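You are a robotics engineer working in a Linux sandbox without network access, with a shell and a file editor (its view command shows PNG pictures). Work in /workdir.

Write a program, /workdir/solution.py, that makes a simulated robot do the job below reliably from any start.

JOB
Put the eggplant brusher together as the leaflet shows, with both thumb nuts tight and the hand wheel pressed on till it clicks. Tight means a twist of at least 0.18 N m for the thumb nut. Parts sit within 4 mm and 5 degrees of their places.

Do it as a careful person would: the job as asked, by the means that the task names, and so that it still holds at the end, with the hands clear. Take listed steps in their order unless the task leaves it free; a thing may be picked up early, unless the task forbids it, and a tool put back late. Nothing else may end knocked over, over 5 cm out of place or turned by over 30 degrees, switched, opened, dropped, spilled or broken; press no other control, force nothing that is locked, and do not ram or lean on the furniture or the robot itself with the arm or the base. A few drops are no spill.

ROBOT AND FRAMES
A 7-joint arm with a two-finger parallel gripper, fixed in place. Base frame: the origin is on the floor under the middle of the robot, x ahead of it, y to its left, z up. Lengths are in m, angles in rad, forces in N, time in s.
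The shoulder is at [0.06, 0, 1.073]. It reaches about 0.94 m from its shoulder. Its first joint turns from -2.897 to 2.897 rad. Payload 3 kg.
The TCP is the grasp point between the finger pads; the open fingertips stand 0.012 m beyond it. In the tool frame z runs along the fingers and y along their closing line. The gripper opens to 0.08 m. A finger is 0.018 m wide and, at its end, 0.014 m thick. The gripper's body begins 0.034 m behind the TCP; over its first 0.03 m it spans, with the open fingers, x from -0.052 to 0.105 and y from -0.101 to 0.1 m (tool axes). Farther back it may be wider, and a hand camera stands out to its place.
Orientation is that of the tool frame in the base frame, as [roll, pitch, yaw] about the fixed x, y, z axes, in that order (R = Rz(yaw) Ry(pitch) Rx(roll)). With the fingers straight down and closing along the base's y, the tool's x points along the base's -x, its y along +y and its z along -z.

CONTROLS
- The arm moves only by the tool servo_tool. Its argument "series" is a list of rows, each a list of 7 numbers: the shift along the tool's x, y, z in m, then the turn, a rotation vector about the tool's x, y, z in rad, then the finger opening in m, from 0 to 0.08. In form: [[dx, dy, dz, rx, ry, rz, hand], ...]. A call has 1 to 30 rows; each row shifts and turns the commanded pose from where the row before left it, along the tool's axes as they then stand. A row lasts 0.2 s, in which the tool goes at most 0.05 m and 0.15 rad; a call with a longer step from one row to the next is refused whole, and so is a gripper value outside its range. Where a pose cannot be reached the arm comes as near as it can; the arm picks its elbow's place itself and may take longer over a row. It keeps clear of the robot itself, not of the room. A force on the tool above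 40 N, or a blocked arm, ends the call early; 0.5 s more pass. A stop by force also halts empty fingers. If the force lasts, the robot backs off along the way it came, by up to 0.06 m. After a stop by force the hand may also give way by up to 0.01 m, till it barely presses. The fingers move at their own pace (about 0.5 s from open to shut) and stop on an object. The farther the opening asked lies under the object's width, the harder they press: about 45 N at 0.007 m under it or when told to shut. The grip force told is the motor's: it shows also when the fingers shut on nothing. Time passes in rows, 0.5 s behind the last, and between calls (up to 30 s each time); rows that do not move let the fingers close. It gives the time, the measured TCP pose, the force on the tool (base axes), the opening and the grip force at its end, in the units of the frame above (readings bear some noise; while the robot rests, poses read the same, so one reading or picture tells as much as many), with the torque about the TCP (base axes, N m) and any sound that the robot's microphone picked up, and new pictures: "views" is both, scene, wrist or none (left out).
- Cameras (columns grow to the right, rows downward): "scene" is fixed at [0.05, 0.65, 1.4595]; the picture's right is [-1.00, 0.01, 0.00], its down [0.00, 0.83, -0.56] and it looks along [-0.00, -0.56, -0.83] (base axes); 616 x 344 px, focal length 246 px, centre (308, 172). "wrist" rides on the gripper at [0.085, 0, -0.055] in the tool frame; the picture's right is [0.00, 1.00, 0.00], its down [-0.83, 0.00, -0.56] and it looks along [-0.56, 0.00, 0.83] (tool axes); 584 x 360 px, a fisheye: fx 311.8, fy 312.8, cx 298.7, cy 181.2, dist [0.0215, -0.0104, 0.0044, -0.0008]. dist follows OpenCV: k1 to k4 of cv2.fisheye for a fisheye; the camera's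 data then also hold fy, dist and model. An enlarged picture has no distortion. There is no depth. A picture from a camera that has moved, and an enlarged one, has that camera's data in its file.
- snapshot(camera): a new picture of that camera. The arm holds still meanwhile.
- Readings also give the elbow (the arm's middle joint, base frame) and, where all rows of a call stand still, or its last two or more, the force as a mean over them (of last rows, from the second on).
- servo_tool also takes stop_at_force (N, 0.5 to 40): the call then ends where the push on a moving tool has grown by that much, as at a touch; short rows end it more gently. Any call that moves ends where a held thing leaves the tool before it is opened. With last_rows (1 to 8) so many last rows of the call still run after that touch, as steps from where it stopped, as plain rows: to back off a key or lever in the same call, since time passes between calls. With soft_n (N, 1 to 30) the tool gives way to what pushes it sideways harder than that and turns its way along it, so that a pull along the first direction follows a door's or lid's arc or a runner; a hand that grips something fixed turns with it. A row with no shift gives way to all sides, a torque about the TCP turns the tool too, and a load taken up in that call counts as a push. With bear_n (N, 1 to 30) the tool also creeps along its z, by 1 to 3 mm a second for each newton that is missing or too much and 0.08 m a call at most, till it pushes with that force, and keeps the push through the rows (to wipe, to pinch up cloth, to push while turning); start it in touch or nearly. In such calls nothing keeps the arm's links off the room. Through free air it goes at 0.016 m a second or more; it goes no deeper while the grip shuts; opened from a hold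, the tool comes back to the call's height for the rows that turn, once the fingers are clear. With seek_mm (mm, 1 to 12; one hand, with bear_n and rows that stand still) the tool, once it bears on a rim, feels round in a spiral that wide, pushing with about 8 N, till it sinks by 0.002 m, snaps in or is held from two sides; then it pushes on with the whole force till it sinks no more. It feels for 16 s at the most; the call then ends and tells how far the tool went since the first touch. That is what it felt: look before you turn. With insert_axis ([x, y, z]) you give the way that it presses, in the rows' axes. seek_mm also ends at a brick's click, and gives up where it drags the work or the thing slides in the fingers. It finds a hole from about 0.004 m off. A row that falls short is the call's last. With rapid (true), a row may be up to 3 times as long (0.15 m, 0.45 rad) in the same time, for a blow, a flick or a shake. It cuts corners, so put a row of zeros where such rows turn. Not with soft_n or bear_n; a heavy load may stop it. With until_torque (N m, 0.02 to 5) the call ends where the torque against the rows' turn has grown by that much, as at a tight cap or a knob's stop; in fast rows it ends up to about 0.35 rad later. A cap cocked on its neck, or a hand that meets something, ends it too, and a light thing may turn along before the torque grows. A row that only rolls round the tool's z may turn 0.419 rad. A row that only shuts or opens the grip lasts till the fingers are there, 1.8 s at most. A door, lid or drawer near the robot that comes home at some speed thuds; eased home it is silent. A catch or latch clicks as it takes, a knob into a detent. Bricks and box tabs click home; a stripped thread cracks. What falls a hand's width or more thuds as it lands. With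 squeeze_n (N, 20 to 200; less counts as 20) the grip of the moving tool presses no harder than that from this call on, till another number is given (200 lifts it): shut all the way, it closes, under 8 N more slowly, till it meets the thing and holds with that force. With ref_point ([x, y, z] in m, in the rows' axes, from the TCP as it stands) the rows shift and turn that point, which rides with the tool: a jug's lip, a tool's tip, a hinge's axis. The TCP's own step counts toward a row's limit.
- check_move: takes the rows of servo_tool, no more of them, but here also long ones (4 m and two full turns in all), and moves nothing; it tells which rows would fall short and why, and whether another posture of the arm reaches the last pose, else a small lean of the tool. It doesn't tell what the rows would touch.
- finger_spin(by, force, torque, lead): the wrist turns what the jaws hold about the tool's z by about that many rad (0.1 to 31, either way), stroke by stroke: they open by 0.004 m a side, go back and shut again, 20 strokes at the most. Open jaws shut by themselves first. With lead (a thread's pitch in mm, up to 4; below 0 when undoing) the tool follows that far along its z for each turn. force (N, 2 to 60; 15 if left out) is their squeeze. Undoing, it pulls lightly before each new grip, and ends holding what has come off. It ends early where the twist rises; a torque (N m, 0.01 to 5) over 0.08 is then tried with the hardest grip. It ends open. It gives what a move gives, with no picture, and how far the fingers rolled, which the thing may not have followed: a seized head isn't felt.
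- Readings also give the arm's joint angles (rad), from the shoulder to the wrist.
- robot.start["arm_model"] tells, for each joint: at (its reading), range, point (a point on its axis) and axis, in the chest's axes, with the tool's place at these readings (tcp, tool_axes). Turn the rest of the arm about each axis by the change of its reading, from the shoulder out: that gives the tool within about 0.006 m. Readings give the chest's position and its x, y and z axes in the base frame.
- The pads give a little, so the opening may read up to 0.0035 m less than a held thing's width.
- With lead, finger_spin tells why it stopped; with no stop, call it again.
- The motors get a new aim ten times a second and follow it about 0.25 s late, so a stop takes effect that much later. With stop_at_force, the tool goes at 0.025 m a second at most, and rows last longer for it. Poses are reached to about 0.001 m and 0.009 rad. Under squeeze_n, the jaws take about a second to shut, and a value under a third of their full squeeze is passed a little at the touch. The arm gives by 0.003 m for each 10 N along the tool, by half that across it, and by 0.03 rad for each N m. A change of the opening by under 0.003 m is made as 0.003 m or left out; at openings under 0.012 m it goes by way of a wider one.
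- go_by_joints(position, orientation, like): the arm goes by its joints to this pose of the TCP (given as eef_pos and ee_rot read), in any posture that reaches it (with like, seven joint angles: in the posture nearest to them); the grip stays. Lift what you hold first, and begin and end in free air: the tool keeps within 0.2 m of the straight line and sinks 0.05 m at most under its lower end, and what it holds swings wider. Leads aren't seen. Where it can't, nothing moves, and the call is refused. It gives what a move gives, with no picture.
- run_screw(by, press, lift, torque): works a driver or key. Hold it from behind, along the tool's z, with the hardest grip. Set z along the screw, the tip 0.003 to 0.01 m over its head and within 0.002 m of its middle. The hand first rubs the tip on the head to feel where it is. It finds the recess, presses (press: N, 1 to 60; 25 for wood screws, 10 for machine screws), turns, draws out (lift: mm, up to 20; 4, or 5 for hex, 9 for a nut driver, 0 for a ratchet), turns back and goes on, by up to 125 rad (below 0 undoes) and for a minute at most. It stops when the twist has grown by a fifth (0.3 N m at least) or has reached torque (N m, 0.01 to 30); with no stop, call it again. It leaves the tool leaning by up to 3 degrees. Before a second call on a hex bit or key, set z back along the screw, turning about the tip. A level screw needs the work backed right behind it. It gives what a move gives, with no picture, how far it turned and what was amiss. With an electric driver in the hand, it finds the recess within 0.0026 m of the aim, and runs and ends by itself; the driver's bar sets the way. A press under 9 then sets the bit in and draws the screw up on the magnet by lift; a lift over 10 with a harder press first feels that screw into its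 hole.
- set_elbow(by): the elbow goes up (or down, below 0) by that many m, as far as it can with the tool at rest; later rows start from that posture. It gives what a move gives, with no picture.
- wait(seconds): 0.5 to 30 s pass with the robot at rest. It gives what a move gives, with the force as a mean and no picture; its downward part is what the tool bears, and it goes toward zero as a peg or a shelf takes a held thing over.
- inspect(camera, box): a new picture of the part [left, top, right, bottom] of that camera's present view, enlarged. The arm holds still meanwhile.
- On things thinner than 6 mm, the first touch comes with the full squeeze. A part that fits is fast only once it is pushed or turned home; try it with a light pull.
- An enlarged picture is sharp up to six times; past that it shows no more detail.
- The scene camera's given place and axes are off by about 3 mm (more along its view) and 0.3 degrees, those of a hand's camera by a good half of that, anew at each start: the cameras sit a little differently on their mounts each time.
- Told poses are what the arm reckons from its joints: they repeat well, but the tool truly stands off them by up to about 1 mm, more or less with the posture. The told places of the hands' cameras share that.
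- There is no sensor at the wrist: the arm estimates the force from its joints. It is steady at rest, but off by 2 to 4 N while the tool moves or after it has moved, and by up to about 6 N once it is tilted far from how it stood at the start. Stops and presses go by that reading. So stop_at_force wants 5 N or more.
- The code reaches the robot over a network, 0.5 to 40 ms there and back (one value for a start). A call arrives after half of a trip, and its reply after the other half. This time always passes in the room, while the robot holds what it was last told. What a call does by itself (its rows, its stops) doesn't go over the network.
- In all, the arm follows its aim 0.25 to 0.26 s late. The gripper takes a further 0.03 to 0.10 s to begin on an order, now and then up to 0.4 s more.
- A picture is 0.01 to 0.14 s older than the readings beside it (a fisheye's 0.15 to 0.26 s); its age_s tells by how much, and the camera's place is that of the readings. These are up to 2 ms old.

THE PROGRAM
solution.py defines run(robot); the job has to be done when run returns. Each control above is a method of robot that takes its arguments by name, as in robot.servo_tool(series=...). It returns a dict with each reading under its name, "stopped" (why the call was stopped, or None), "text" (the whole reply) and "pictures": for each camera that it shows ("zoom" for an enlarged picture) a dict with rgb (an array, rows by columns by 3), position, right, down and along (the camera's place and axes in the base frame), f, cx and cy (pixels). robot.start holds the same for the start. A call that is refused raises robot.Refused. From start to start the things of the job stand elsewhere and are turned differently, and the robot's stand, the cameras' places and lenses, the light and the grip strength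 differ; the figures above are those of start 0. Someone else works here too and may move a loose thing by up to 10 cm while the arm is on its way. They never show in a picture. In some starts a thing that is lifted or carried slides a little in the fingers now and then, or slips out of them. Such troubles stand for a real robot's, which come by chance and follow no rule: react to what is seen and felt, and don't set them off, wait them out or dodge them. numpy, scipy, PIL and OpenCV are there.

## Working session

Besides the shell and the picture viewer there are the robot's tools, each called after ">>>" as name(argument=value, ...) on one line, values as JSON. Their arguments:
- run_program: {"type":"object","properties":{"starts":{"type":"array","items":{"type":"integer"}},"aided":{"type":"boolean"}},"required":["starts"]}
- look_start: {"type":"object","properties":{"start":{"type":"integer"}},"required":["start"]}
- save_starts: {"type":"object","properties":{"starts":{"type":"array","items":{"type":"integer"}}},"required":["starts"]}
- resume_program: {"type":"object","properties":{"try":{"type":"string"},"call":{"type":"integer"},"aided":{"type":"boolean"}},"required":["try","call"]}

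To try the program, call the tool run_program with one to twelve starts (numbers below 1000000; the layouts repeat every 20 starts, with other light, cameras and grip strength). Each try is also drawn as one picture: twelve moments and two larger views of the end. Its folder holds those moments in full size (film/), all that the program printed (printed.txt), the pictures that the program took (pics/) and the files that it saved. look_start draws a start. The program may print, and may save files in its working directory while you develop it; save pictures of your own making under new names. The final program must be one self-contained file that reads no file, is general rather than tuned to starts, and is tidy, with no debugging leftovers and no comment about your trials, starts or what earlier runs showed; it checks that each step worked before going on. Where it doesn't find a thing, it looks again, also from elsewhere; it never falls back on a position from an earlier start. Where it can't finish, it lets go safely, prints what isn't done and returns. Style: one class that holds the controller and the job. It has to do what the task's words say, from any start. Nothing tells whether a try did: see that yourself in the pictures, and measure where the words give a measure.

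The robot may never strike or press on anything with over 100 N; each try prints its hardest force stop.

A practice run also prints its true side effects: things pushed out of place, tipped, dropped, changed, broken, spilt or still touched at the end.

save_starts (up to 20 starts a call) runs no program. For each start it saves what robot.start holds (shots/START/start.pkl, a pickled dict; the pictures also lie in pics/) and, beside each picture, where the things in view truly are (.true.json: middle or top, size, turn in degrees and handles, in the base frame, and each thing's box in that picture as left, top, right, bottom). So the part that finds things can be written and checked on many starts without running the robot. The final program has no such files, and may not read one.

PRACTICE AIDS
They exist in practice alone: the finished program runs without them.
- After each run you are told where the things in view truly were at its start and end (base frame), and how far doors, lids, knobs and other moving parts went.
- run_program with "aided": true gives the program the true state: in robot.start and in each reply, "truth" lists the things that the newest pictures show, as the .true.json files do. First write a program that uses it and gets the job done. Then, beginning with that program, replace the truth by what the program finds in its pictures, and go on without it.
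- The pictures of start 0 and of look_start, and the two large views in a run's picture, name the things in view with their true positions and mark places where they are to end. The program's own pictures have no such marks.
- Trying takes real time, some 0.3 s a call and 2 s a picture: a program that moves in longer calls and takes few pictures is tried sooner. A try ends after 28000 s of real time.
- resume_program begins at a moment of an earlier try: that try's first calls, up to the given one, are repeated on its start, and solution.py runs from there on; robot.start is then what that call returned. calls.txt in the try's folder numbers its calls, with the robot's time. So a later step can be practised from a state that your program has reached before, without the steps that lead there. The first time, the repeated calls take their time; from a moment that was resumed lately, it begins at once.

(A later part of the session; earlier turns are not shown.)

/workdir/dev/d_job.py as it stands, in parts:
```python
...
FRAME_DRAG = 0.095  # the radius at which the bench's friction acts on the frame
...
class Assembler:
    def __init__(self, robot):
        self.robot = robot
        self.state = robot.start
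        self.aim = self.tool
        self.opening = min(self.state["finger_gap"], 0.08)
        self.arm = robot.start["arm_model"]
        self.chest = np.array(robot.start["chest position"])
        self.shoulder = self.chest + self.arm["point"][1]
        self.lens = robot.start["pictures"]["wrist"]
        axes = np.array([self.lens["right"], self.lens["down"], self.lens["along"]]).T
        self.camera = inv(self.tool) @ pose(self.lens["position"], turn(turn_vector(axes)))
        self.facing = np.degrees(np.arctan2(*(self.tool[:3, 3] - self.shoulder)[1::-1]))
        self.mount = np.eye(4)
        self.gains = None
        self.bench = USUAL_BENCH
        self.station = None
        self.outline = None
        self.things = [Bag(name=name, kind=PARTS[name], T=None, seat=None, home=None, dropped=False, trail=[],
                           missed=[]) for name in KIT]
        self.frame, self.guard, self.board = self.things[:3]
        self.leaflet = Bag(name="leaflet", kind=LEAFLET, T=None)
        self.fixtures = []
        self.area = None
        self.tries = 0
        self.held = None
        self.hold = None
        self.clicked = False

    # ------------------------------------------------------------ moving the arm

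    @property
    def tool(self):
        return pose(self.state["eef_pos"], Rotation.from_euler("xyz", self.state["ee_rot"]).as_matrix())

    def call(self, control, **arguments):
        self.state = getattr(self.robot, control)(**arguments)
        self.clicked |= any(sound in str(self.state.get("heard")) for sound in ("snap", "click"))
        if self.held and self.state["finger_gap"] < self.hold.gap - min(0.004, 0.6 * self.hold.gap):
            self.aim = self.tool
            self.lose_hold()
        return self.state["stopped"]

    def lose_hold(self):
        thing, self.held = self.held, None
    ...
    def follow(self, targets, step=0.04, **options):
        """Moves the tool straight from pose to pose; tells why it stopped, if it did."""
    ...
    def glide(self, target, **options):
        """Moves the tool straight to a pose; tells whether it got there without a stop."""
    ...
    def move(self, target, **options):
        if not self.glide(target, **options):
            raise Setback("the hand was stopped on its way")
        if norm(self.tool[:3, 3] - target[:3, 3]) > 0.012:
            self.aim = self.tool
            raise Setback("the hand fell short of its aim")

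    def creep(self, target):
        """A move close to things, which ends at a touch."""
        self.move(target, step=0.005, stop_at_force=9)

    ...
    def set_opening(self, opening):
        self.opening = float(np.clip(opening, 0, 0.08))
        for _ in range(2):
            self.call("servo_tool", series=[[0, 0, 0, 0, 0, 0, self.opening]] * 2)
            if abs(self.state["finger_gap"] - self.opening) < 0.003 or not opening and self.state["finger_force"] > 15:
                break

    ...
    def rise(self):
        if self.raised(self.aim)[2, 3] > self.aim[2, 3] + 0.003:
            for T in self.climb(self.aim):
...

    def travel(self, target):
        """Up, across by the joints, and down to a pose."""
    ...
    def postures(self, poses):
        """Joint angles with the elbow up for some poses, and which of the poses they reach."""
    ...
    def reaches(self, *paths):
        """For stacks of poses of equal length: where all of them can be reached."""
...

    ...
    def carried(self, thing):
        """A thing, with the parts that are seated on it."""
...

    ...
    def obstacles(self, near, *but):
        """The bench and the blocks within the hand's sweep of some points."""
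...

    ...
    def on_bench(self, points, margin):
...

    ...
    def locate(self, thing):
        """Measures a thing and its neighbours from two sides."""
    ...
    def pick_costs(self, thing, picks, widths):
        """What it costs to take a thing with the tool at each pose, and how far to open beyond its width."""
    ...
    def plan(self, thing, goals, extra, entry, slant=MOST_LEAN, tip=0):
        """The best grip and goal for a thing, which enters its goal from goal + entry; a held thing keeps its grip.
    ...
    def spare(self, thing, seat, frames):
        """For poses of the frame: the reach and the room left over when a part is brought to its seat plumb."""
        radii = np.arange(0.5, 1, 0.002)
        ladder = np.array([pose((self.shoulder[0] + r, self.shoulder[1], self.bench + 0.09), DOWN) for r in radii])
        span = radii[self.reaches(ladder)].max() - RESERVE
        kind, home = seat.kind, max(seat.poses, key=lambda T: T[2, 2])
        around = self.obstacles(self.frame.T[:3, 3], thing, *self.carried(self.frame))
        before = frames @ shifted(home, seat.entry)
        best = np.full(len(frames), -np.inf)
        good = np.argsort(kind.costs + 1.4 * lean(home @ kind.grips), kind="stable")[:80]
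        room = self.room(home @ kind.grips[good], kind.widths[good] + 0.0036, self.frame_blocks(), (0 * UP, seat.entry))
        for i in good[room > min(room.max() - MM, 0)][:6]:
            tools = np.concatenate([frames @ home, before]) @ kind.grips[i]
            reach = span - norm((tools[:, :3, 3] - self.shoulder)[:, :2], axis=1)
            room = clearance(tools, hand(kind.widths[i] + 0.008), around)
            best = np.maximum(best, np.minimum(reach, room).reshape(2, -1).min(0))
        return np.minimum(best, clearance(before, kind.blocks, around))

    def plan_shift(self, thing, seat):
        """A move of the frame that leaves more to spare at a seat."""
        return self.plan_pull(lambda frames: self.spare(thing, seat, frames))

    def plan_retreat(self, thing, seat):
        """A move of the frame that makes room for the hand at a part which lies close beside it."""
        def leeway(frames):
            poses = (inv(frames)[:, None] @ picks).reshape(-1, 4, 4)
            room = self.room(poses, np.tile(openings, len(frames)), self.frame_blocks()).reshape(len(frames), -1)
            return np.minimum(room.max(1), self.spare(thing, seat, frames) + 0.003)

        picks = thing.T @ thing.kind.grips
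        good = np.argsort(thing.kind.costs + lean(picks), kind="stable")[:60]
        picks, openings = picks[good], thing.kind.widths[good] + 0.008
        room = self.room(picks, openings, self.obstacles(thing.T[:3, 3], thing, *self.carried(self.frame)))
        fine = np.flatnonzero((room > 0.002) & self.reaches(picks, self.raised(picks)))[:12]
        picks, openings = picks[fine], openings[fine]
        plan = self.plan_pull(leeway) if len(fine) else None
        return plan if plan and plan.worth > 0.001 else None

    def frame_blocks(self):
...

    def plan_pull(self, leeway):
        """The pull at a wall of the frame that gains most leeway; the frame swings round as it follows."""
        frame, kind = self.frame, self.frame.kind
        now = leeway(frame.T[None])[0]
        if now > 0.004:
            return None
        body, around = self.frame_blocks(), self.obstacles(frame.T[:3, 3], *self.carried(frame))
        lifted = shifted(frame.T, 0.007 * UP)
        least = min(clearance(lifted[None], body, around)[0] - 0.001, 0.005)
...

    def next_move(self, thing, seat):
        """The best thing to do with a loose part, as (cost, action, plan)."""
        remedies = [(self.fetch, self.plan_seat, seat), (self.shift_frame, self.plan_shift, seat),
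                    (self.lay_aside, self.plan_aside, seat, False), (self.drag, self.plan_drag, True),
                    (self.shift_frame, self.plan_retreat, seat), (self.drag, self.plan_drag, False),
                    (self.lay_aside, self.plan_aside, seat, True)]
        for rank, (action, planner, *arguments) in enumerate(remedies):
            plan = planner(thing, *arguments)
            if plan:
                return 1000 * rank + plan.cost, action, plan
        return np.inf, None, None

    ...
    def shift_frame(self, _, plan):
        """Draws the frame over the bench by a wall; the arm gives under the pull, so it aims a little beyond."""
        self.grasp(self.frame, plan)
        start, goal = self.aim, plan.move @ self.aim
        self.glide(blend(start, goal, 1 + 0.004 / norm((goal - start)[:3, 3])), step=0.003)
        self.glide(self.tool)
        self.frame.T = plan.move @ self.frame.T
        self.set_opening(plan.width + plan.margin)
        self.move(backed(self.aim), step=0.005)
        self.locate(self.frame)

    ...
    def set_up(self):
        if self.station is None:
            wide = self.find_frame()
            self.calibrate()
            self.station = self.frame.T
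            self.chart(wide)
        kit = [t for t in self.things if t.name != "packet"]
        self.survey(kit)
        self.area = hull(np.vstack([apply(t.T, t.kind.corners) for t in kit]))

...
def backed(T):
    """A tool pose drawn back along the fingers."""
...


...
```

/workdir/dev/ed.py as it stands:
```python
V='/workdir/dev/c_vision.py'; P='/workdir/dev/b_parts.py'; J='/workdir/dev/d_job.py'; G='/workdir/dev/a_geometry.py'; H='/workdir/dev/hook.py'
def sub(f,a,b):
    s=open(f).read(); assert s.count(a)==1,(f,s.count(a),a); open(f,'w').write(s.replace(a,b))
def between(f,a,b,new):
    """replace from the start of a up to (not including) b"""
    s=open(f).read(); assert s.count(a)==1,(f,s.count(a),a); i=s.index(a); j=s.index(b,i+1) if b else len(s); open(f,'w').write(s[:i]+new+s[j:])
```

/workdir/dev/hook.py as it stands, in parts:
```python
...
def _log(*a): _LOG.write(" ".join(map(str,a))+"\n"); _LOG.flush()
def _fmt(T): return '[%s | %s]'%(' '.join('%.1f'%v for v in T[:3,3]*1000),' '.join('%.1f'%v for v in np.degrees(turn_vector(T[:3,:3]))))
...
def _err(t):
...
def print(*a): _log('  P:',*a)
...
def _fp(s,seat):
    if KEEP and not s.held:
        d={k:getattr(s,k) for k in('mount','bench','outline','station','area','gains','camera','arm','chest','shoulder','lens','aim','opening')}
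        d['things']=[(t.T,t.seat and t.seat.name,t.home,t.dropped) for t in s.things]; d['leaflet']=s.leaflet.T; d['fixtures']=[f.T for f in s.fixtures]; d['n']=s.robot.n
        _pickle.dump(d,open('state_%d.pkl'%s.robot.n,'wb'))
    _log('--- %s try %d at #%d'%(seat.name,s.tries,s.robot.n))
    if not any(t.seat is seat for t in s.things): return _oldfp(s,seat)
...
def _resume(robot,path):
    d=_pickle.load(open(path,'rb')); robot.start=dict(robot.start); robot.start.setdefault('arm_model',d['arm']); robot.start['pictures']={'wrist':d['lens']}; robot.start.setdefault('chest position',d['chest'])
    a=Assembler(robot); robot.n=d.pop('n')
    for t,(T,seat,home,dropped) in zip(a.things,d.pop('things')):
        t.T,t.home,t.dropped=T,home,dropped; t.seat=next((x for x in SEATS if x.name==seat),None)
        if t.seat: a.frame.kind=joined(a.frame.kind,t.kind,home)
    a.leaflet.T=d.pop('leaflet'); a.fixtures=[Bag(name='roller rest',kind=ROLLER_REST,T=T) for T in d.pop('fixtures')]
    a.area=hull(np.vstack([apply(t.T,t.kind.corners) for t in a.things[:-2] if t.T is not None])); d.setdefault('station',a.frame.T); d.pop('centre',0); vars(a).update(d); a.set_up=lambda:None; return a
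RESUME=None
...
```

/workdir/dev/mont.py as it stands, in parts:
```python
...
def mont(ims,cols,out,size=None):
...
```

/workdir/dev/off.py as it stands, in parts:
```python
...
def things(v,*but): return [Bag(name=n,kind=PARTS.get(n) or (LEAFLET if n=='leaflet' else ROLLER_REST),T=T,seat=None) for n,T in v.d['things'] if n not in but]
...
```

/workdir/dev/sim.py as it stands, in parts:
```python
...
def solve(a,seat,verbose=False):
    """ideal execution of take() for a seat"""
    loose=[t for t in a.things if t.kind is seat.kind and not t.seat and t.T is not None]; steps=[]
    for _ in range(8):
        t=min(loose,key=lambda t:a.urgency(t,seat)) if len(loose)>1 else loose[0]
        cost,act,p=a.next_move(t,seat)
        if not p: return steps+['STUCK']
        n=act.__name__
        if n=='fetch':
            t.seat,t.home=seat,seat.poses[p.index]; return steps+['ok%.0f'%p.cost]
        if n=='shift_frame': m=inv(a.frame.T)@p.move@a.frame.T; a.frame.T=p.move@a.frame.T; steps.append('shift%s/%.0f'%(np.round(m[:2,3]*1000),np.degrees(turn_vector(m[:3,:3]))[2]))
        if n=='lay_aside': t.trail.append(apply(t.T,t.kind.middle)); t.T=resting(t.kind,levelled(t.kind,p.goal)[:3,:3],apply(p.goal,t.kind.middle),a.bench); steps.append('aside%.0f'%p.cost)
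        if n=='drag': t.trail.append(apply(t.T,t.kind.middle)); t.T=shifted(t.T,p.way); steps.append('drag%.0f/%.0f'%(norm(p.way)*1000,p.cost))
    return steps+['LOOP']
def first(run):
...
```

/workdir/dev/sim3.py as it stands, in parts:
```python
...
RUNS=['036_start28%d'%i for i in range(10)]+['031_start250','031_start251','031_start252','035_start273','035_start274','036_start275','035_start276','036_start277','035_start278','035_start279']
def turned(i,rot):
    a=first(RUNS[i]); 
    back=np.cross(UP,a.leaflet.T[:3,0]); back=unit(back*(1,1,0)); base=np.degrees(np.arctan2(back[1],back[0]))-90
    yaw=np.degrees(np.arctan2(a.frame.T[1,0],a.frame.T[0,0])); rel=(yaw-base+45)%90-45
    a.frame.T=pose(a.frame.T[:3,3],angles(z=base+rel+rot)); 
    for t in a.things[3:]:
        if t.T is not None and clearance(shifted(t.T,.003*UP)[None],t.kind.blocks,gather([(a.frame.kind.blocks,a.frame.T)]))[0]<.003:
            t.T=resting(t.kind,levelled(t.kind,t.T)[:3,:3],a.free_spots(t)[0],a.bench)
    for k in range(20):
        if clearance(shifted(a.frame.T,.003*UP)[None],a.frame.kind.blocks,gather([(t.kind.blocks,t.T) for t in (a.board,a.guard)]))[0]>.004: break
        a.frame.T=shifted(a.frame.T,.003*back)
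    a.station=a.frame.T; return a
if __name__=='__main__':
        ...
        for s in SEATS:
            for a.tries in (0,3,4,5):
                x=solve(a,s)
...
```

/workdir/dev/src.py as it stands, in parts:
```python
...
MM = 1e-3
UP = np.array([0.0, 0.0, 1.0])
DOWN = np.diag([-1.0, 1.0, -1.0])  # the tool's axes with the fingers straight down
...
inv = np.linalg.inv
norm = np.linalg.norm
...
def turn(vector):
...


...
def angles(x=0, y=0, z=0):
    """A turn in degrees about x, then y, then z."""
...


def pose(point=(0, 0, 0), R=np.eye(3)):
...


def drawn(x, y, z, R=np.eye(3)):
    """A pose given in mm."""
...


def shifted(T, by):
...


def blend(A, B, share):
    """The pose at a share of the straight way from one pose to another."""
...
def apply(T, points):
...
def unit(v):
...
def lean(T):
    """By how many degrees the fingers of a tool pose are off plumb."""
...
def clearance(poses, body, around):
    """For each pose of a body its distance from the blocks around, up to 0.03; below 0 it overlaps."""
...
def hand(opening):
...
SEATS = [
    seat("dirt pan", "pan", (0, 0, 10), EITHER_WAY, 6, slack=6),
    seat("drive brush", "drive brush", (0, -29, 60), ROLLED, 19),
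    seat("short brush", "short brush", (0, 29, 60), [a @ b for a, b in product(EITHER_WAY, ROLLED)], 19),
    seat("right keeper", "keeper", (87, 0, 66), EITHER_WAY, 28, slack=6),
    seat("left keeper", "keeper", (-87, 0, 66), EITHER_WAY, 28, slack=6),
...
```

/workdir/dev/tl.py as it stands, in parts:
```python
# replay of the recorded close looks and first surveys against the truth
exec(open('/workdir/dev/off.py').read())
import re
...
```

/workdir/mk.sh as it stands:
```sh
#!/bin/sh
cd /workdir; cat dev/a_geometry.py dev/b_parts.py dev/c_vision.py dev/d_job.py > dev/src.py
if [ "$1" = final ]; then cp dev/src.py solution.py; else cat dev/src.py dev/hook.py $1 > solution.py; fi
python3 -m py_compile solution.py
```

View /workdir/v/a.png

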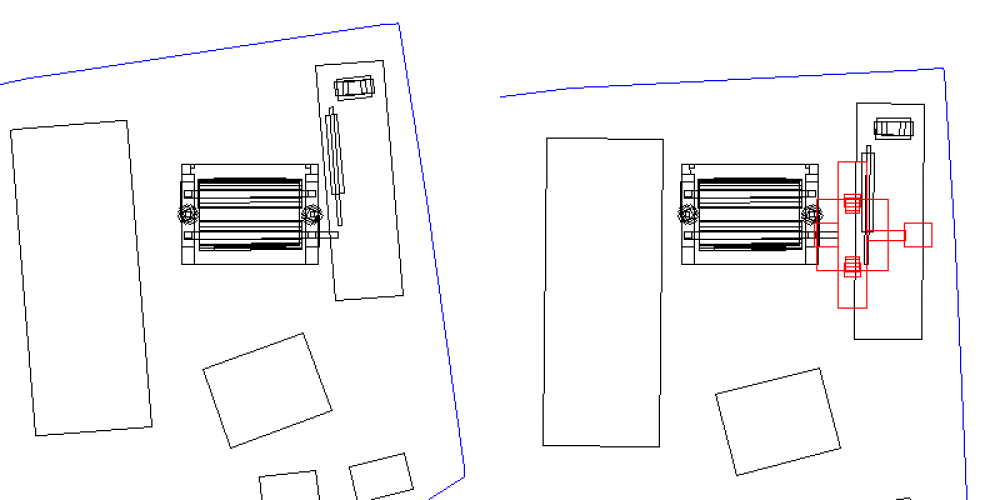

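```bash
cd /workdir && cat > /tmp/w.py <<'E'
exec(open('/workdir/dev/sim3.py').read().rsplit("if __name__",1)[0])
a=turned(0,90); print('turned',flush=True)
for s in SEATS[:3]: solve(a,s)
s=SEATS[3]
mont([top(a)],1,'v/a.png',500)
for w in [t for t in a.things if t.name=='keeper']:
  print(a.spare(w,s,a.frame.T[None]))
  for f,x in ((a.plan_seat,s),(a.plan_shift,s),(a.plan_aside,s),(a.plan_drag,True),(a.plan_retreat,s)):
    t0=time.time(); p=f(w,x); print(f.__name__,p and p.cost,round(time.time()-t0,1),flush=True)
print(fmt(a.leaflet.T), fmt(a.frame.T))
E
export OMP_NUM_THREADS=1 OPENBLAS_NUM_THREADS=1; timeout 250 python3 /tmp/w.py; sed -n 60,171p dev/a_geometry.py
```

```text
turned
[-0.01417299]
plan_seat None 1.2
plan_shift 0 1.0
plan_aside 78.87185413677062 28.9
plan_drag -40.08305696301073 1.6
plan_retreat None 1.8
[-0.01417299]
plan_seat None 1.4
plan_shift 0 0.8
plan_aside 2.53511309548482 23.8
plan_drag -25.273770643420967 1.1
plan_retreat None 1.6
[741.1 565.8 740.3 | -29.0 9.3 -34.9] [618.5 463.8 740.3 | 0.0 0.0 51.5]
def apply(T, points):
    return np.asarray(points) @ T[:3, :3].T + T[:3, 3]


def unit(v):
    return v / np.maximum(norm(v, axis=-1, keepdims=True), 1e-12)


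def lean(T):
    """By how many degrees the fingers of a tool pose are off plumb."""
    return np.degrees(np.arccos(np.clip(-T[..., 2, 2], -1, 1)))


def hull(points):
    return cv2.convexHull(np.float32(points[:, :2]))[:, 0]


def within(outline, points, margin):
    """Which points lie inside a convex outline, seen from above, by more than a margin."""
    sides = unit(np.roll(outline, -1, 0) - outline)
    inward = np.c_[-sides[:, 1], sides[:, 0]]
    return (points[..., :2] @ inward.T - (outline * inward).sum(1)).min(-1) > margin


def prism(outline, z0, z1, R=np.eye(3)):
    """A convex solid; each edge holds its two ends and the normals of its two faces."""
    n = len(outline)
    low, high = (np.c_[np.array(outline, float), np.full(n, z)] * MM @ R.T for z in (z0, z1))
    following = np.roll(np.arange(n), -1)
    up = np.tile(R[:, 2], (n, 1))
    side = unit(np.cross(low[following] - low, up))
    normals = np.vstack([side, -up[:1], up[:1]])
    edges = np.concatenate([np.stack([low, low[following], side, -up], 1),
                            np.stack([high, high[following], side, up], 1),
                            np.stack([low[following], high[following], side, side[following]], 1)])
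    return Bag(corners=np.vstack([low, high]), normals=normals, edges=edges,
               offsets=(normals * np.vstack([low, low[:1], high[:1]])).sum(1))


def box(x0, x1, y0, y1, z0, z1):
    (x0, x1), (y0, y1) = sorted((x0, x1)), sorted((y0, y1))
    return prism([(x0, y0), (x1, y0), (x1, y1), (x0, y1)], z0, z1)


def cylinder(radius, z0, z1, R=np.eye(3), centre=(0, 0), sides=24):
    a = np.arange(sides) * 2 * np.pi / sides
    return prism(np.c_[np.cos(a), np.sin(a)] * radius + centre, z0, z1, R)


def hole(radius, z, facing, R=np.eye(3)):
    """The edges of a hole's rim in a face that looks along +z or -z."""
    edges = cylinder(radius, z - 1, z, R, sides=16).edges[16:32]
    edges[:, 2], edges[:, 3] = 0, R[:, 2] * facing
    return edges


def blocks(rows):
    """Boxes for collision and sight tests, from rows of x, y and z ranges."""
    spans = np.array(rows, float).reshape(-1, 3, 2) * MM
    return Bag(centres=spans.mean(2), halves=np.abs(spans[..., 1] - spans[..., 0]) / 2,
               axes=np.tile(np.eye(3), (len(spans), 1, 1)))


def gather(items):
    """One set of blocks from (blocks, pose) pairs."""
    return Bag(centres=np.vstack([apply(T, b.centres) for b, T in items]),
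               halves=np.vstack([b.halves for b, _ in items]),
               axes=np.concatenate([T[:3, :3] @ b.axes for b, T in items]))


def block_corners(b):
    signs = np.array(list(product((-1, 1), repeat=3)))
    return b.centres[:, None] + (signs * b.halves[:, None]) @ b.axes.transpose(0, 2, 1)


def clearance(poses, body, around):
    """For each pose of a body its distance from the blocks around, up to 0.03; below 0 it overlaps."""
    R = np.einsum("nji,mjk->nmki", poses[:, :3, :3], around.axes)
    offset = np.einsum("nji,nmj->nmi", poses[:, :3, :3], around.centres - poses[:, None, :3, 3])
    between = offset[:, :, None] - body.centres
    spread = np.abs(R)
    gaps = np.maximum(
        (np.abs(between) - body.halves - np.einsum("nmki,mk->nmi", spread, around.halves)[:, :, None]).max(3),
        (np.abs(between @ R.swapaxes(2, 3)) - body.halves @ spread.swapaxes(2, 3) - around.halves[:, None]).max(3))
    n, m, k = np.nonzero(gaps < 0.01)
    edgewise = unit(np.cross(np.eye(3)[None, :, None], R[n, m][:, None]).reshape(-1, 9, 3))
    more = (np.abs(edgewise @ between[n, m, k][..., None]) - np.abs(edgewise) @ body.halves[k][..., None]
            - np.abs(edgewise @ R[n, m].swapaxes(1, 2)) @ around.halves[m][..., None])[..., 0]
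    gaps[n, m, k] = np.maximum(gaps[n, m, k], np.where(norm(edgewise, axis=2) > 0.5, more, -1).max(1))
    return np.minimum(gaps.min((1, 2)), 0.03)


def behind_blocks(around, points, eye):
    """Which points the blocks hide from the eye."""
    start = np.einsum("nmi,mij->nmj", points[:, None] - around.centres, around.axes)
    way = np.einsum("ni,mij->nmj", eye - points, around.axes)
    way[np.abs(way) < 1e-9] = 1e-9
    slack = np.sign(way) * np.maximum(around.halves - 0.3 * MM, 0.1 * MM)
    enter, leave = ((-slack - start) / way).max(2), ((slack - start) / way).min(2)
    return (np.minimum(leave, 0.95) > np.maximum(enter, 0.005)).any(1)


def behind_solids(solids, points, eye):
    """Which points the convex solids hide from the eye."""
    hidden = np.zeros(len(points), bool)
    for solid in solids:
        way = (eye - points) @ solid.normals.T
        way[np.abs(way) < 1e-9] = 1e-9
        t = (solid.offsets - 0.15 * MM - points @ solid.normals.T) / way
        hidden |= np.where(way > 0, t, 1).min(1) > np.maximum(np.where(way < 0, t, 0).max(1), 0)
    return hidden
```

View /workdir/v/a.png

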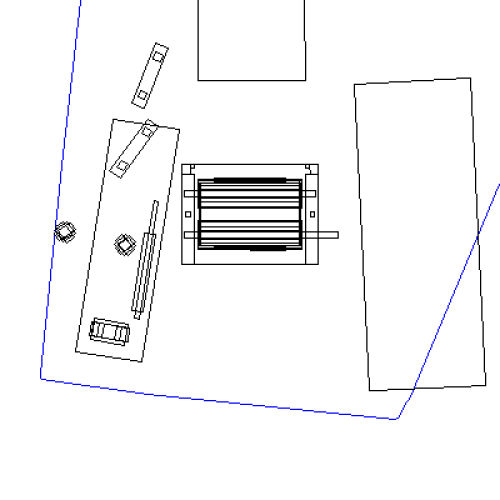

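```bash
cd /workdir && cat > /tmp/w.py <<'E'
exec(open('/workdir/dev/sim3.py').read().rsplit("if __name__",1)[0])
ims=[]
for i,r in enumerate(RUNS):
    a=first(r); back=unit(np.cross(UP,a.leaflet.T[:3,0])*(1,1,0)); 
    B=a.board.T; hd=lambda T:np.degrees(np.arctan2(T[1,0],T[0,0]))
    yb=np.degrees(np.arctan2(back[1],back[0]))-90; yb=round(yb/45)*45; S=pose(a.frame.T[:3,3],angles(z=yb)); C=inv(S)
    f=lambda t:'%4.0f,%4.0f/%4.0f'%(*(apply(C,apply(t.T,t.kind.middle))[:2]*1000),hd(C@t.T))
    pan=a.things[6]
    print('%2d r%.3f'%(i,norm((a.frame.T[:3,3]-a.shoulder)[:2])),'sh',np.round(apply(C,a.shoulder)[:2]*1000),'yaw %4.0f'%hd(C@a.frame.T),'board',f(a.board),'pan',f(pan),'rest',np.round(apply(C,a.fixtures[0].T[:3,3])[:2]*1000),'leaf',np.round(apply(C,a.leaflet.T[:3,3])[:2]*1000))
E
python3 /tmp/w.py; cat dev/x_drag.py; cat rs.sh
```

```text
 0 r0.726 sh [ -67. -723.] yaw    6 board   56,-167/  -3 pan  191,   7/ 179 rest [-244.  -26.] leaf [ 14. 159.]
 1 r0.764 sh [-149. -749.] yaw   -8 board  103,-179/   3 pan  200,  -3/ 108 rest [-203.  -63.] leaf [ -1. 131.]
 2 r0.580 sh [-106. -571.] yaw    3 board   71,-178/   0 pan  194,  14/  68 rest [-214.  -54.] leaf [-83. 168.]
 3 r0.731 sh [ -64. -729.] yaw  -93 board    8,-185/  -4 pan  154,   6/  93 rest [-264.  -15.] leaf [-77. 139.]
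 4 r0.747 sh [ -45. -746.] yaw   -9 board   78,-227/  -1 pan  208, -34/-176 rest [-188.  -38.] leaf [-73. 124.]
 5 r0.686 sh [-148. -670.] yaw   -5 board   77,-177/   0 pan  197,   2/-167 rest [-197.  -44.] leaf [-89. 155.]
 6 r0.664 sh [-124. -653.] yaw    1 board   97,-237/   0 pan  205, -16/ -93 rest [-175.  -82.] leaf [ 14. 107.]
 7 r0.655 sh [-111. -646.] yaw    5 board   81,-149/   1 pan  180,  31/ 106 rest [-207.  -20.] leaf [-84. 141.]
 8 r0.730 sh [ -41. -729.] yaw   -6 board  100,-195/  -2 pan  191,  19/ 101 rest [-219.   -5.] leaf [ 81. 130.]
 9 r0.665 sh [ -93. -659.] yaw  171 board   86,-149/   1 pan  210,  -4/  92 rest [-190.  -29.] leaf [-67. 176.]
10 r0.591 sh [-173. -565.] yaw  -79 board  106,-187/   1 pan  190, -45/  85 rest [-183.  -51.] leaf [-24. 162.]
11 r0.675 sh [-157. -657.] yaw  -10 board   68,-165/   0 pan  185,  54/  80 rest [-233.   15.] leaf [-61. 184.]
12 r0.759 sh [-180. -737.] yaw    2 board   59,-210/   3 pan  188, -11/  90 rest [-251.  -64.] leaf [-74. 146.]
13 r0.704 sh [ -98. -697.] yaw   -4 board   70,-147/  -2 pan  195,  67/  67 rest [-221.  -35.] leaf [-47. 172.]
14 r0.628 sh [-115. -617.] yaw  -87 board   63,-170/  -1 pan  179, -12/ 107 rest [-205.  -45.] leaf [-288.  197.]
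15 r0.621 sh [ -39. -620.] yaw   -4 board   87,-177/  -0 pan  203,  31/ 173 rest [-199.  -40.] leaf [ 50. 184.]
16 r0.692 sh [ -51. -690.] yaw  -11 board   75,-196/  -0 pan  207, -14/-170 rest [-232.  -36.] leaf [-115.  118.]
17 r0.727 sh [  52. -725.] yaw    1 board   67,-177/  -1 pan  191,  48/-172 rest [-226.  -24.] leaf [ -6. 121.]
18 r0.623 sh [-210. -587.] yaw   -1 board   67,-195/   0 pan  193,  30/-168 rest [-203.  -57.] leaf [-102.  121.]
19 r0.628 sh [-160. -608.] yaw   -5 board   58,-182/   0 pan  169, -10/  91 rest [-249.  -58.] leaf [ 13. 178.]

def _asm(self):
    for (x,y),way,spin in (((-87,-59),(0,-25,0),0),((87,61),(0,40,0),0),((-87,-59),(35,0,0),0),((87,61),(20,25,0),20),((87,61),(10,15,0),20)):
        F=self.frame.T
        opts=np.array([F@drawn(x,y,68,angles(z=z)@DOWN) for z in (90,270)])
        j,ok=self.postures(opts); g=opts[np.argmin(np.abs(j[:,6]+.78))]
        self.set_opening(0.03); self.travel(shifted(g,0.04*UP)); self.creep(g); self.set_opening(0)
        _log('gap',self.state['finger_gap'],self.state['finger_force'],self.state['force'])
        goal=F@drawn(*way,angles(z=spin)); end=goal@inv(F)@g
        for k in range(1,5):
            r=self.glide(blend(g,end,k/4),step=0.003); _log(r,self.state['force'],self.state['ft_torque'],self.state['finger_gap'],_fmt(inv(self.aim)@self.tool))
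        self.set_opening(0.03); self.move(backed(self.aim),step=0.005); self.rise()
        self.frame.T=goal; self.set_opening(0.08)
        views=self.look(apply(goal,self.frame.kind.corners),0.18,0.36,61,2,but=[self.frame])
        self.search(self.frame,views,None,goal); _log('asked',way,spin,'got',_fmt(inv(F)@self.frame.T),_err(self.frame))
Assembler.assemble=_asm
#!/bin/sh
# rs.sh run call [extra]
cd /workdir; ./mk.sh $3; echo "
RESUME='$(ls -d /workdir/runs/$1* | head -1)/state_$2.pkl'" >> solution.py
```

```bash
cd /workdir && cat > dev/x_turn.py <<'E'

def _asm(self):
    for (x,y),way,spin in (((-87,-59),(10,-55,0),0),((87,0),(0,0,0),45),((-87,0),(0,-10,0),-20)):
        F=self.frame.T
        opts=np.array([F@drawn(x,y,70,angles(z=z)@DOWN) for z in (90,270)])
        j,ok=self.postures(opts); g=opts[np.argmin(np.abs(j[:,6]-np.mean(self.arm['range'][6])))]
        self.set_opening(0.03); self.travel(shifted(g,0.04*UP)); self.creep(g); self.set_opening(0)
        _log('gap',self.state['finger_gap'],self.state['finger_force'],self.state['force'])
        goal=F@drawn(*way,angles(z=spin))
        for k in range(1,5):
            r=self.follow([blend(F,goal,(k-1+s)/4)@inv(F)@g for s in (.25,.5,.75,1)],step=0.003); _log(r,self.state['force'],self.state['ft_torque'],self.state['finger_gap'],_fmt(inv(self.aim)@self.tool))
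        self.glide(self.tool); self.set_opening(0.03); self.move(backed(self.aim),step=0.005); self.rise()
        self.frame.T=goal; self.set_opening(0.08)
        self.locate(self.frame); _log('asked',way,spin,'got',_fmt(inv(F)@self.frame.T),_err(self.frame))
Assembler.assemble=_asm
E
ls runs/036_start286/state_*|sort -t_ -k3 -n | head -2; N=$(ls runs/036_start286/ | grep state_ | sed 's/state_//;s/.pkl//' | sort -n | head -1); ./rs.sh 036_start286 $N dev/x_turn.py; echo $N
```

```text
runs/036_start286/state_32.pkl
runs/036_start286/state_71.pkl
32
```

>>> resume_program(try="036_start286", call=32, aided=true)

```text
start 286: the program ran to its end; ended at 160 s after 73 calls; force stops 0; side effects: none; picture: runs/037_start286/film.png
truly, at the start (base frame, m): brusher frame middle [0.434, -0.549, 0.791], turned -134.0 degrees; dirt pan middle [0.278, -0.684, 0.751], turned -49.0 degrees; drive brush middle [0.536, -0.355, 0.769], turned -136.0 degrees; short brush middle [0.476, -0.391, 0.769], turned -136.0 degrees; bearing keeper middle [0.228, -0.386, 0.758], turned 141.0 degrees; bearing keeper middle [0.536, -0.271, 0.75], turned -135.0 degrees; splash guard middle [0.205, -0.486, 0.79], turned -135.0 degrees; thumb nut middle [0.406, -0.252, 0.748], turned 129.0 degrees; thumb nut middle [0.22, -0.554, 0.748], turned 31.0 degrees; hand wheel middle [0.104, -0.538, 0.775], turned 135.0 degrees; fittings board middle [0.199, -0.449, 0.752], turned -135.0 degrees
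truly, at the end (base frame, m): brusher frame middle [0.45, -0.529, 0.791], turned -105.0 degrees; dirt pan middle [0.278, -0.684, 0.751], turned -49.0 degrees; drive brush middle [0.538, -0.334, 0.769], turned -131.0 degrees; short brush middle [0.481, -0.374, 0.769], turned -131.0 degrees; bearing keeper middle [0.228, -0.386, 0.758], turned 141.0 degrees; bearing keeper middle [0.536, -0.271, 0.75], turned -135.0 degrees; splash guard middle [0.205, -0.486, 0.79], turned -135.0 degrees; thumb nut middle [0.406, -0.252, 0.748], turned 129.0 degrees; thumb nut middle [0.22, -0.554, 0.748], turned 31.0 degrees; hand wheel middle [0.104, -0.538, 0.775], turned 135.0 degrees; brusher leaflet middle [0.572, -0.696, 0.873], turned -132.0 degrees; fittings board middle [0.199, -0.449, 0.752], turned -135.0 degrees; roller rest middle [0.504, -0.348, 0.747], turned -131.0 degrees; seed packet middle [0.636, -0.277, 0.749], turned -138.0 degrees; seed packet middle [0.544, -0.185, 0.749], turned -131.0 degrees
truly, parts that move: brown mailer right inner wall turns from 90 (shut) to 0 (open) degrees: -0 at the start, -0 to -0 on the way, -0 at the end
```

```bash
cd /workdir && cut -c1-200 runs/037*/log.txt
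```

```text
gap 0.018 25.6 [0.7, 2.5, 0.3]
None [7.7, -5.1, -0.3] [-0.11, -0.05, 0.48] 0.0186 [-2.9 0.5 0.1 | 0.0 -0.2 -1.1]
None [7.7, -6.5, -0.7] [0.08, -0.13, 0.64] 0.0197 [-3.4 0.6 0.1 | 0.0 -0.2 -1.1]
None [6.9, -6.9, -0.1] [-0.13, 0.11, 0.49] 0.0206 [-3.8 0.3 -0.1 | -0.0 -0.2 -1.0]
None [6.5, -7.6, 0.3] [-0.22, -0.09, 0.44] 0.0212 [-4.0 -0.0 0.3 | 0.0 -0.4 -0.9]
locate #46-53 2.1s frame tilt 0.1 z 0.0 err [-0.6 -0.5  0.7] d2
asked (10, -55, 0) 0 got [-4.4 -30.4 -0.0 | 0.1 -0.1 12.5] err [-0.6 -0.5  0.7]
gap 0.018 25.7 [-0.1, 2.1, 1.1]
None [-5.7, 1.9, 0.0] [0.14, 0.23, -0.51] 0.0197 [2.6 -1.6 1.2 | -0.1 0.4 1.0]
None [-4.8, -1.5, 0.2] [0.07, 0.03, -0.8] 0.0217 [2.8 -2.2 2.0 | -0.0 0.2 1.4]
None [-2.9, -5.6, 1.8] [0.26, 0.02, -0.93] 0.0238 [2.6 -2.5 1.7 | -0.1 0.1 1.5]
None [-0.6, -7.3, 1.0] [-0.15, -0.01, -0.99] 0.0258 [2.6 -2.7 1.8 | -0.0 0.1 2.0]
  remeasure #74-74 0.0s DENIED drive brush f-0.00 q0.27 seen 0.61
  remeasure #74-74 0.0s DENIED short brush f-0.09 q0.33 seen 1.61
survey #74-84 1.7s fra:1 gua:2 boa:8 whe:7 dri:1 sho:1 pan:1 kee:1 kee:3 nut:2 nut:2 pac:1 pac:1 d5
locate #67-84 3.1s frame tilt 0.1 z 0.0 err [-0.4 -0.2  0.7] d8
asked (0, 0, 0) 45 got [-13.5 24.8 -0.0 | -0.0 -0.0 22.6] err [-0.4 -0.2  0.7]
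gap 0.018 26.3 [-0.7, -0.6, -0.2]
None [-8.5, 3.9, 2.8] [-0.28, 0.26, 0.61] 0.0188 [2.3 0.4 -0.3 | -0.0 0.2 -1.3]
None [-5.7, 3.6, 0.8] [-0.09, 0.19, 0.8] 0.02 [2.2 1.1 0.3 | 0.0 0.4 -1.2]
None [-8.4, 6.2, 2.7] [-0.17, -0.13, 0.71] 0.0212 [1.5 2.0 0.5 | 0.0 0.5 -1.5]
None [-4.7, 6.9, -0.6] [-0.04, 0.07, 0.54] 0.0223 [1.7 2.7 0.7 | 0.1 0.4 -1.6]
locate #98-105 1.3s frame tilt 0.1 z -0.0 err [ 0.2 -0.1  0.7] d10
asked (0, -10, 0) -20 got [1.9 7.0 -0.0 | -0.0 -0.0 -5.9] err [ 0.2 -0.1  0.7]
calls 105 cpu 7
```

```bash
cd /workdir && cat > dev/x_turn.py <<'E'

def _asm(self):
    for (x,y),way in (((-87,-59),(10,-60,0)),((87,-59),(10,-60,0)),((-87,-59),(40,-40,0)),((87,61),(-30,30,0))):
        F=self.frame.T
        opts=np.array([F@drawn(x,y,70,angles(z=z)@DOWN) for z in (90,270)])
        j,ok=self.postures(opts); g=opts[np.argmin(np.abs(j[:,6]-np.mean(self.arm['range'][6])))]
        w=F[:3,:3]@way*MM; arm=(g-F)[:3,3]*(1,1,0)
        move=pose(g[:3,3]+w,turn(np.cross(arm,w)/(arm@arm+FRAME_DRAG**2)))@pose(-g[:3,3])
        self.shift_frame(None,Bag(grip=inv(F)@g,width=.018,margin=.012,move=move))
        _log('asked',_fmt(inv(F)@move@F),'got',_fmt(inv(F)@self.frame.T))
Assembler.assemble=_asm
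E
./rs.sh 036_start286 32 dev/x_turn.py
```

```text
(no output)
```

>>> resume_program(try="036_start286", call=32, aided=true)

```text
start 286: the program ran to its end; ended at 177 s after 80 calls; force stops 0; side effects: none; picture: runs/038_start286/film.png
truly, at the start (base frame, m): brusher frame middle [0.434, -0.549, 0.791], turned -134.0 degrees; dirt pan middle [0.278, -0.684, 0.751], turned -49.0 degrees; drive brush middle [0.536, -0.355, 0.769], turned -136.0 degrees; short brush middle [0.476, -0.391, 0.769], turned -136.0 degrees; bearing keeper middle [0.228, -0.386, 0.758], turned 141.0 degrees; bearing keeper middle [0.536, -0.271, 0.75], turned -135.0 degrees; splash guard middle [0.205, -0.486, 0.79], turned -135.0 degrees; thumb nut middle [0.406, -0.252, 0.748], turned 129.0 degrees; thumb nut middle [0.22, -0.554, 0.748], turned 31.0 degrees; hand wheel middle [0.104, -0.538, 0.775], turned 135.0 degrees; fittings board middle [0.199, -0.449, 0.752], turned -135.0 degrees
truly, at the end (base frame, m): brusher frame middle [0.366, -0.514, 0.791], turned -100.0 degrees; dirt pan middle [0.278, -0.684, 0.751], turned -49.0 degrees; drive brush middle [0.536, -0.353, 0.769], turned -136.0 degrees; short brush middle [0.477, -0.389, 0.769], turned -136.0 degrees; bearing keeper middle [0.228, -0.386, 0.758], turned 141.0 degrees; bearing keeper middle [0.536, -0.271, 0.75], turned -135.0 degrees; splash guard middle [0.205, -0.486, 0.79], turned -135.0 degrees; thumb nut middle [0.406, -0.252, 0.748], turned 129.0 degrees; thumb nut middle [0.22, -0.554, 0.748], turned 31.0 degrees; hand wheel middle [0.104, -0.538, 0.775], turned 135.0 degrees; fittings board middle [0.199, -0.449, 0.752], turned -135.0 degrees; roller rest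 middle [0.502, -0.364, 0.747], turned -136.0 degrees; brusher leaflet middle [0.572, -0.696, 0.873], turned -132.0 degrees
truly, parts that move: brown mailer right inner wall turns from 90 (shut) to 0 (open) degrees: -0 at the start, -0 to -0 on the way, -0 at the end
```

```bash
cd /workdir && grep "asked\|SETB\|Error" runs/038*/log.txt | cut -c1-200
```

```text
asked [-10.5 -37.6 -0.0 | -0.0 -0.0 16.6] got [-10.4 -34.3 -0.1 | 0.0 -0.1 16.9]
asked [25.8 -41.7 -0.0 | -0.0 -0.0 -13.2] got [22.3 -36.2 0.1 | 0.0 0.0 -12.5]
asked [19.4 -17.5 -0.0 | 0.0 0.0 16.7] got [19.0 -18.4 -0.1 | 0.0 -0.0 17.2]
asked [-14.7 12.6 0.0 | 0.0 0.0 12.5] got [-14.6 12.9 -0.0 | 0.0 -0.0 12.6]
```

```bash
cd /workdir && cat > /tmp/e.py <<'E'
exec(open('/workdir/dev/ed.py').read())
between(J,'''    def plan_pull(self, leeway):''','''    def next_move(''','''    def pulls(self, T):
        """The pulls at its walls that the frame has room for if it stands at a pose; it swings round as it follows."""
        frame, kind = self.frame, self.frame.kind
        grips = kind.grips[lean(T @ kind.grips) < 35]
        truth, frame.T = frame.T, T
        body, around = self.frame_blocks(), self.obstacles(T[:3, 3], *self.carried(frame))
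        costs, margins = self.pick_costs(frame, T @ grips, np.full(len(grips), kind.widths[0]))
        frame.T = truth
        costs += lean(T @ grips)
        lifted = shifted(T, 0.007 * UP)
        least = min(clearance(lifted[None], body, around)[0] - 0.001, 0.005)
        ways = np.array([length * angles(z=a)[:, 0] for length in np.arange(0.01, 0.061, 0.01) for a in range(0, 360, 15)])
        for spot in np.unique(grips[np.isfinite(costs), :3, 3], axis=0):
            i = np.argmin(np.where(norm(grips[:, :3, 3] - spot, axis=1) < MM, costs, np.inf))
            pick = T @ grips[i]
            arm = (pick - T)[:3, 3] * (1, 1, 0)
            moves = np.array([[pose(pick[:3, 3] + s * way, turn(s * np.cross(arm, way) / (arm @ arm + FRAME_DRAG ** 2)))
                               @ pose(-pick[:3, 3]) for way in ways] for s in (0.33, 0.67, 1)])
            gaps = np.minimum(clearance((moves @ lifted).reshape(-1, 4, 4), body, around),
                              clearance((moves @ pick).reshape(-1, 4, 4), hand(0.03), around)).reshape(3, -1).min(0)
            middles = (moves[-1] @ T)[:, :3, 3]
            fine = (gaps > least) & self.on_bench(middles, 0.11) & (norm(middles - self.centre, axis=1) < 0.15)
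            for k in np.flatnonzero(fine & self.reaches(moves[-1] @ pick)):
                yield Bag(cost=0, grip=grips[i], width=kind.widths[0], margin=margins[i], move=moves[-1, k],
                          effort=0.0005 + 0.03 * norm(ways[k]))

    def plan_pull(self, leeway):
        """The first of the few short pulls at the frame that gain most leeway."""
        now = leeway(self.frame.T[None])[0]
        best = Bag(T=self.frame.T, first=None, effort=0.0, leeway=now, worth=now + 0.0015)
        front = [best]
        for depth in range(5):
            if best.leeway > (0.001 if depth else 0.004):
                break
            reached = [Bag(T=pull.move @ node.T, first=node.first or pull, effort=node.effort + pull.effort)
                       for node in front for pull in self.pulls(node.T)]
            for first in range(0, len(reached), 200):
                some = reached[first:first + 200]
                for node, value in zip(some, leeway(np.array([node.T for node in some]))):
                    node.leeway, node.worth = value, min(value, 0.012) - node.effort
            front = []
            for node in sorted(reached, key=lambda node: -node.worth):
                if len(front) < 6 and all(norm((node.T - other.T)[:3] * (0.1, 0.1, 0, 1)) > 0.04 for other in front):
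                    front.append(node)
            best = max([best] + front, key=lambda node: node.worth)
        return best

''')
sub(J,'''        return self.plan_pull(lambda frames: self.spare(thing, seat, frames))
''','''        return self.plan_pull(lambda frames: self.spare(thing, seat, frames)).first
''')
sub(J,'''        plan = self.plan_pull(leeway) if len(fine) else None
        return plan if plan and plan.worth > 0.001 else None
''','''        best = self.plan_pull(leeway) if len(fine) else None
        return best.first if best and best.leeway > 0.002 else None
''')
sub(J,'''    @property
    def centre(self):
        """Where the frame stood at first, in the midst of the kit."""
        return self.station[:3, 3]

''','')
sub(J,'''        self.station = None
''','''        self.centre = None  # where the frame stood at first, in the midst of the kit
        self.station = None  # where the robot last left the frame
''')
sub(J,'''            self.station = self.frame.T
''','''            self.station, self.centre = self.frame.T, self.frame.T[:3, 3]
''')
sub(J,'''        self.frame.T = plan.move @ self.frame.T
''','''        self.frame.T = self.station = plan.move @ self.frame.T
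''')
sub(J,'''        around = self.obstacles(self.frame.T[:3, 3], thing, *self.carried(self.frame))
        before =''','''        around = self.obstacles(frames[:, :3, 3], thing, *self.carried(self.frame))
        before =''')
sub(H,"'station','area'","'station','centre','area'")
sub(H,"d.pop('centre',0);","d.setdefault('centre',d['station'][:3,3]);")
sub('/workdir/dev/off.py',"d.pop('centre',0);","d.setdefault('centre',d['station'][:3,3]);")
E
python3 /tmp/e.py; sed -i 's/a.station=a.frame.T/a.station=a.frame.T; a.centre=a.frame.T[:3,3]/' dev/tl.py dev/sim3.py; grep -o "plan_pull=lambda.*" dev/hook.py | cut -c1-300; sed -i 's/for a.tries in (0,3,4,5)/for a.tries in (0,)/' dev/sim3.py; sed -i 's/for _ in range(8):/for _ in range(10):/; s/        if not p: return steps+\[.STUCK.\]/        if not p or len(t.trail)>3: return steps+["STUCK"]/' dev/sim.py
export OMP_NUM_THREADS=1 OPENBLAS_NUM_THREADS=1; (time timeout 500 python3 dev/sim3.py 90 0 2 5 7 > /tmp/a.txt 2>&1 & timeout 500 python3 dev/sim3.py 90 1 4 3 > /tmp/b.txt 2>&1; wait); cut -c1-330 /tmp/a.txt /tmp/b.txt
```

```text
plan_pull=lambda s,r,b,*a:r and 'worth %.1f at %s move %s'%(r.worth*1000,np.round(r.grip[:3,3]*1000),_fmt(inv(s.frame.T)@r.move@s.frame.T)),shift_frame=lambda s,r,b,*a:_fmt(s.frame.T),pick=None,slot_in=lambda s,r,b,*a:'short %.1f'%(s.shortfall(*a)*1000),draw_back=None,insert=lambda s,r,b,*a:'short %
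90 0 r0.726 moved 46/44 ['right keeper(t0): shift[  2. -31.]/18 ok20', 'right thumb nut(t0): shift[-13. -38.]/16 shift[ 9. 25.]/10 ok6']
90 2 r0.580 moved 0/0 ['FAIL left keeper STUCK']
90 5 r0.686 moved 10/34 ['hand wheel(t0): shift[ -4. -30.]/-18 shift[-12.  38.]/-16 ok23']
90 7 r0.658 moved 0/0 []
90 1 r0.764 moved 57/64 ['right keeper(t0): shift[-11. -38.]/16 shift[-6. -6.]/6 ok44', 'right thumb nut(t0): shift[  7. -22.]/15 shift[-17. -39.]/15 shift[29. 42.]/12 ok10']
90 4 r0.747 moved 44/15 ['right keeper(t0): shift[-44.  -3.]/-15 ok7']
90 3 r0.731 moved 68/32 ['right keeper(t0): shift[-26.  12.]/4 ok7', 'hand wheel(t0): shift[ 7. 28.]/-18 shift[ 5. 30.]/-18 ok25']
real	2m23.501s
user	2m15.798s
sys	0m4.508s
```

```bash
cd /workdir && python3 - <<'E'
exec(open('/workdir/dev/ed.py').read())
sub(H,"""r and 'worth %.1f at %s move %s'%(r.worth*1000,np.round(r.grip[:3,3]*1000),_fmt(inv(s.frame.T)@r.move@s.frame.T))""","""r and r.first and 'leeway %.1f at %s move %s'%(r.leeway*1000,np.round(r.first.grip[:3,3]*1000),_fmt(inv(s.frame.T)@r.first.move@s.frame.T))""")
E
export OMP_NUM_THREADS=1 OPENBLAS_NUM_THREADS=1; ( (python3 dev/sim3.py 90 6 8 9 10 11 12 13 14 15 16 17 18 19; python3 dev/sim3.py 0) > /tmp/a.txt 2>&1 & (python3 dev/sim3.py 270;  python3 dev/sim3.py 180) > /tmp/b.txt 2>&1; wait); grep -hv '\[\]$' /tmp/a.txt /tmp/b.txt | sed "s/(t0)//g;s/shift\[[^]]*\]/s/g" | cut -c1-170
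```

```text
Still running in the background as job /tmp/bash_jobs.1000/326eed0d32d8 (pid 8803).
```

```bash
cat /tmp/bash_jobs.1000/326eed0d32d8/stdout; cat /tmp/a.txt /tmp/b.txt | wc -l
```

```text
90 6 r0.664 moved 29/3 ['right keeper: s/-3 ok38']
90 8 r0.730 moved 28/27 ['right keeper: s/2 ok9', 'hand wheel: s/-11 s/-18 ok25']
90 9 r0.674 moved 101/45 ['left keeper: s/13 ok48', 'hand wheel: s/14 s/18 ok44']
90 11 r0.675 moved 33/17 ['hand wheel: s/-17 ok23']
90 12 r0.759 moved 40/41 ['right keeper: s/6 ok7', 'hand wheel: s/18 s/17 ok39']
90 13 r0.710 moved 23/44 ['hand wheel: s/-18 s/-12 s/-14 ok25']
90 16 r0.692 moved 30/18 ['hand wheel: s/-18 ok23']
90 17 r0.727 moved 15/31 ['right keeper: s/-2 ok7', 'hand wheel: s/-18 s/-11 ok28']
90 18 r0.623 moved 50/2 ['hand wheel: s/-2 ok16']
0 1 r0.764 moved 32/13 ['splash guard: s/13 ok1']
0 4 r0.747 moved 17/8 ['splash guard: s/-8 ok0']
0 5 r0.686 moved 35/6 ['left keeper: drag20/61 s/6 aside433 aside248 ok60']
0 11 r0.675 moved 20/0 ['left thumb nut: s/0 aside72 ok0']
270 0 r0.726 moved 106/52 ['left keeper: s/18 ok20', 'left thumb nut: s/16 s/8 aside36 ok-0', 'hand wheel: s/11 ok23']
270 1 r0.764 moved 33/103 ['left keeper: s/8 s/15 ok44', 'left thumb nut: s/6 s/5 s/10 s/18 s/11 ok27', 'hand wheel: s/9 ok16', 'splash guard: s/15 s/5 ok1']
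270 2 r0.580 moved 0/0 ['FAIL left keeper STUCK']
270 3 r0.731 moved 42/16 ['left keeper: s/6 s/-10 ok76', 'hand wheel: s/-12 ok17']
270 4 r0.747 moved 56/8 ['left keeper: s/8 drag95/29 drag35/-39 ok14']
270 6 r0.664 moved 39/2 ['left keeper: s/-2 ok41']
270 8 r0.730 moved 40/2 ['left keeper: s/2 drag130/17 ok94']
270 9 r0.674 moved 87/13 ['left keeper: s/13 ok46', 'hand wheel: s/0 ok16']
270 12 r0.759 moved 58/5 ['left keeper: s/5 drag125/-7 ok10']
270 13 r0.710 moved 69/34 ['left keeper: s/16 s/10 s/18 ok43', 'hand wheel: s/-10 ok18']
270 14 r0.628 moved 50/2 ['hand wheel: s/-2 ok16']
270 15 r0.621 moved 49/11 ['left keeper: s/11 aside105 ok6']
270 17 r0.727 moved 13/20 ['left keeper: s/-2 s/-15 ok135', 'left thumb nut: s/12 ok10', 'hand wheel: s/-15 ok18']
270 18 r0.623 moved 20/1 ['left keeper: s/-1 drag80/-35 ok7']
180 5 r0.686 moved 35/6 ['left keeper: drag20/61 s/6 aside433 aside248 ok62']
180 11 r0.675 moved 19/2 ['left thumb nut: s/2 aside68 ok0']
73
```

```bash
cd /workdir && cat > /tmp/w.py <<'E'
exec(open('/workdir/dev/sim3.py').read().rsplit("if __name__",1)[0])
a=turned(2,90); ims=[top(a,size=700)]
for s in SEATS[:5]: print(s.name,solve(a,s))
ims.append(top(a,size=700))
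w=[t for t in a.things if t.name=='keeper' and not t.seat][0]; s=SEATS[4]
picks = w.T @ w.kind.grips
good = np.argsort(w.kind.costs + lean(picks), kind="stable")[:60]
room = a.room(picks[good], w.kind.widths[good]+.008, a.obstacles(w.T[:3, 3], w, *a.carried(a.frame))); print(np.round(np.sort(room)[::-1][:8]*1000,1))
print(fmt(inv(a.board.T)@w.T),fmt(inv(a.board.T)@a.guard.T))
mont(ims,2,'v/a.png',700)
E
export OMP_NUM_THREADS=1; timeout 250 python3 /tmp/w.py
```

```text
dirt pan ['ok11']
drive brush ['ok2']
short brush ['ok15']
right keeper ['ok8']
left keeper ['STUCK']
[ -2.4  -2.4  -5.7  -5.7  -8.8  -8.8 -10.2 -10.2]
[-65.6 67.6 -1.8 | 1.0 1.9 95.2] [21.8 31.1 8.6 | 0.6 0.3 -179.9]
```

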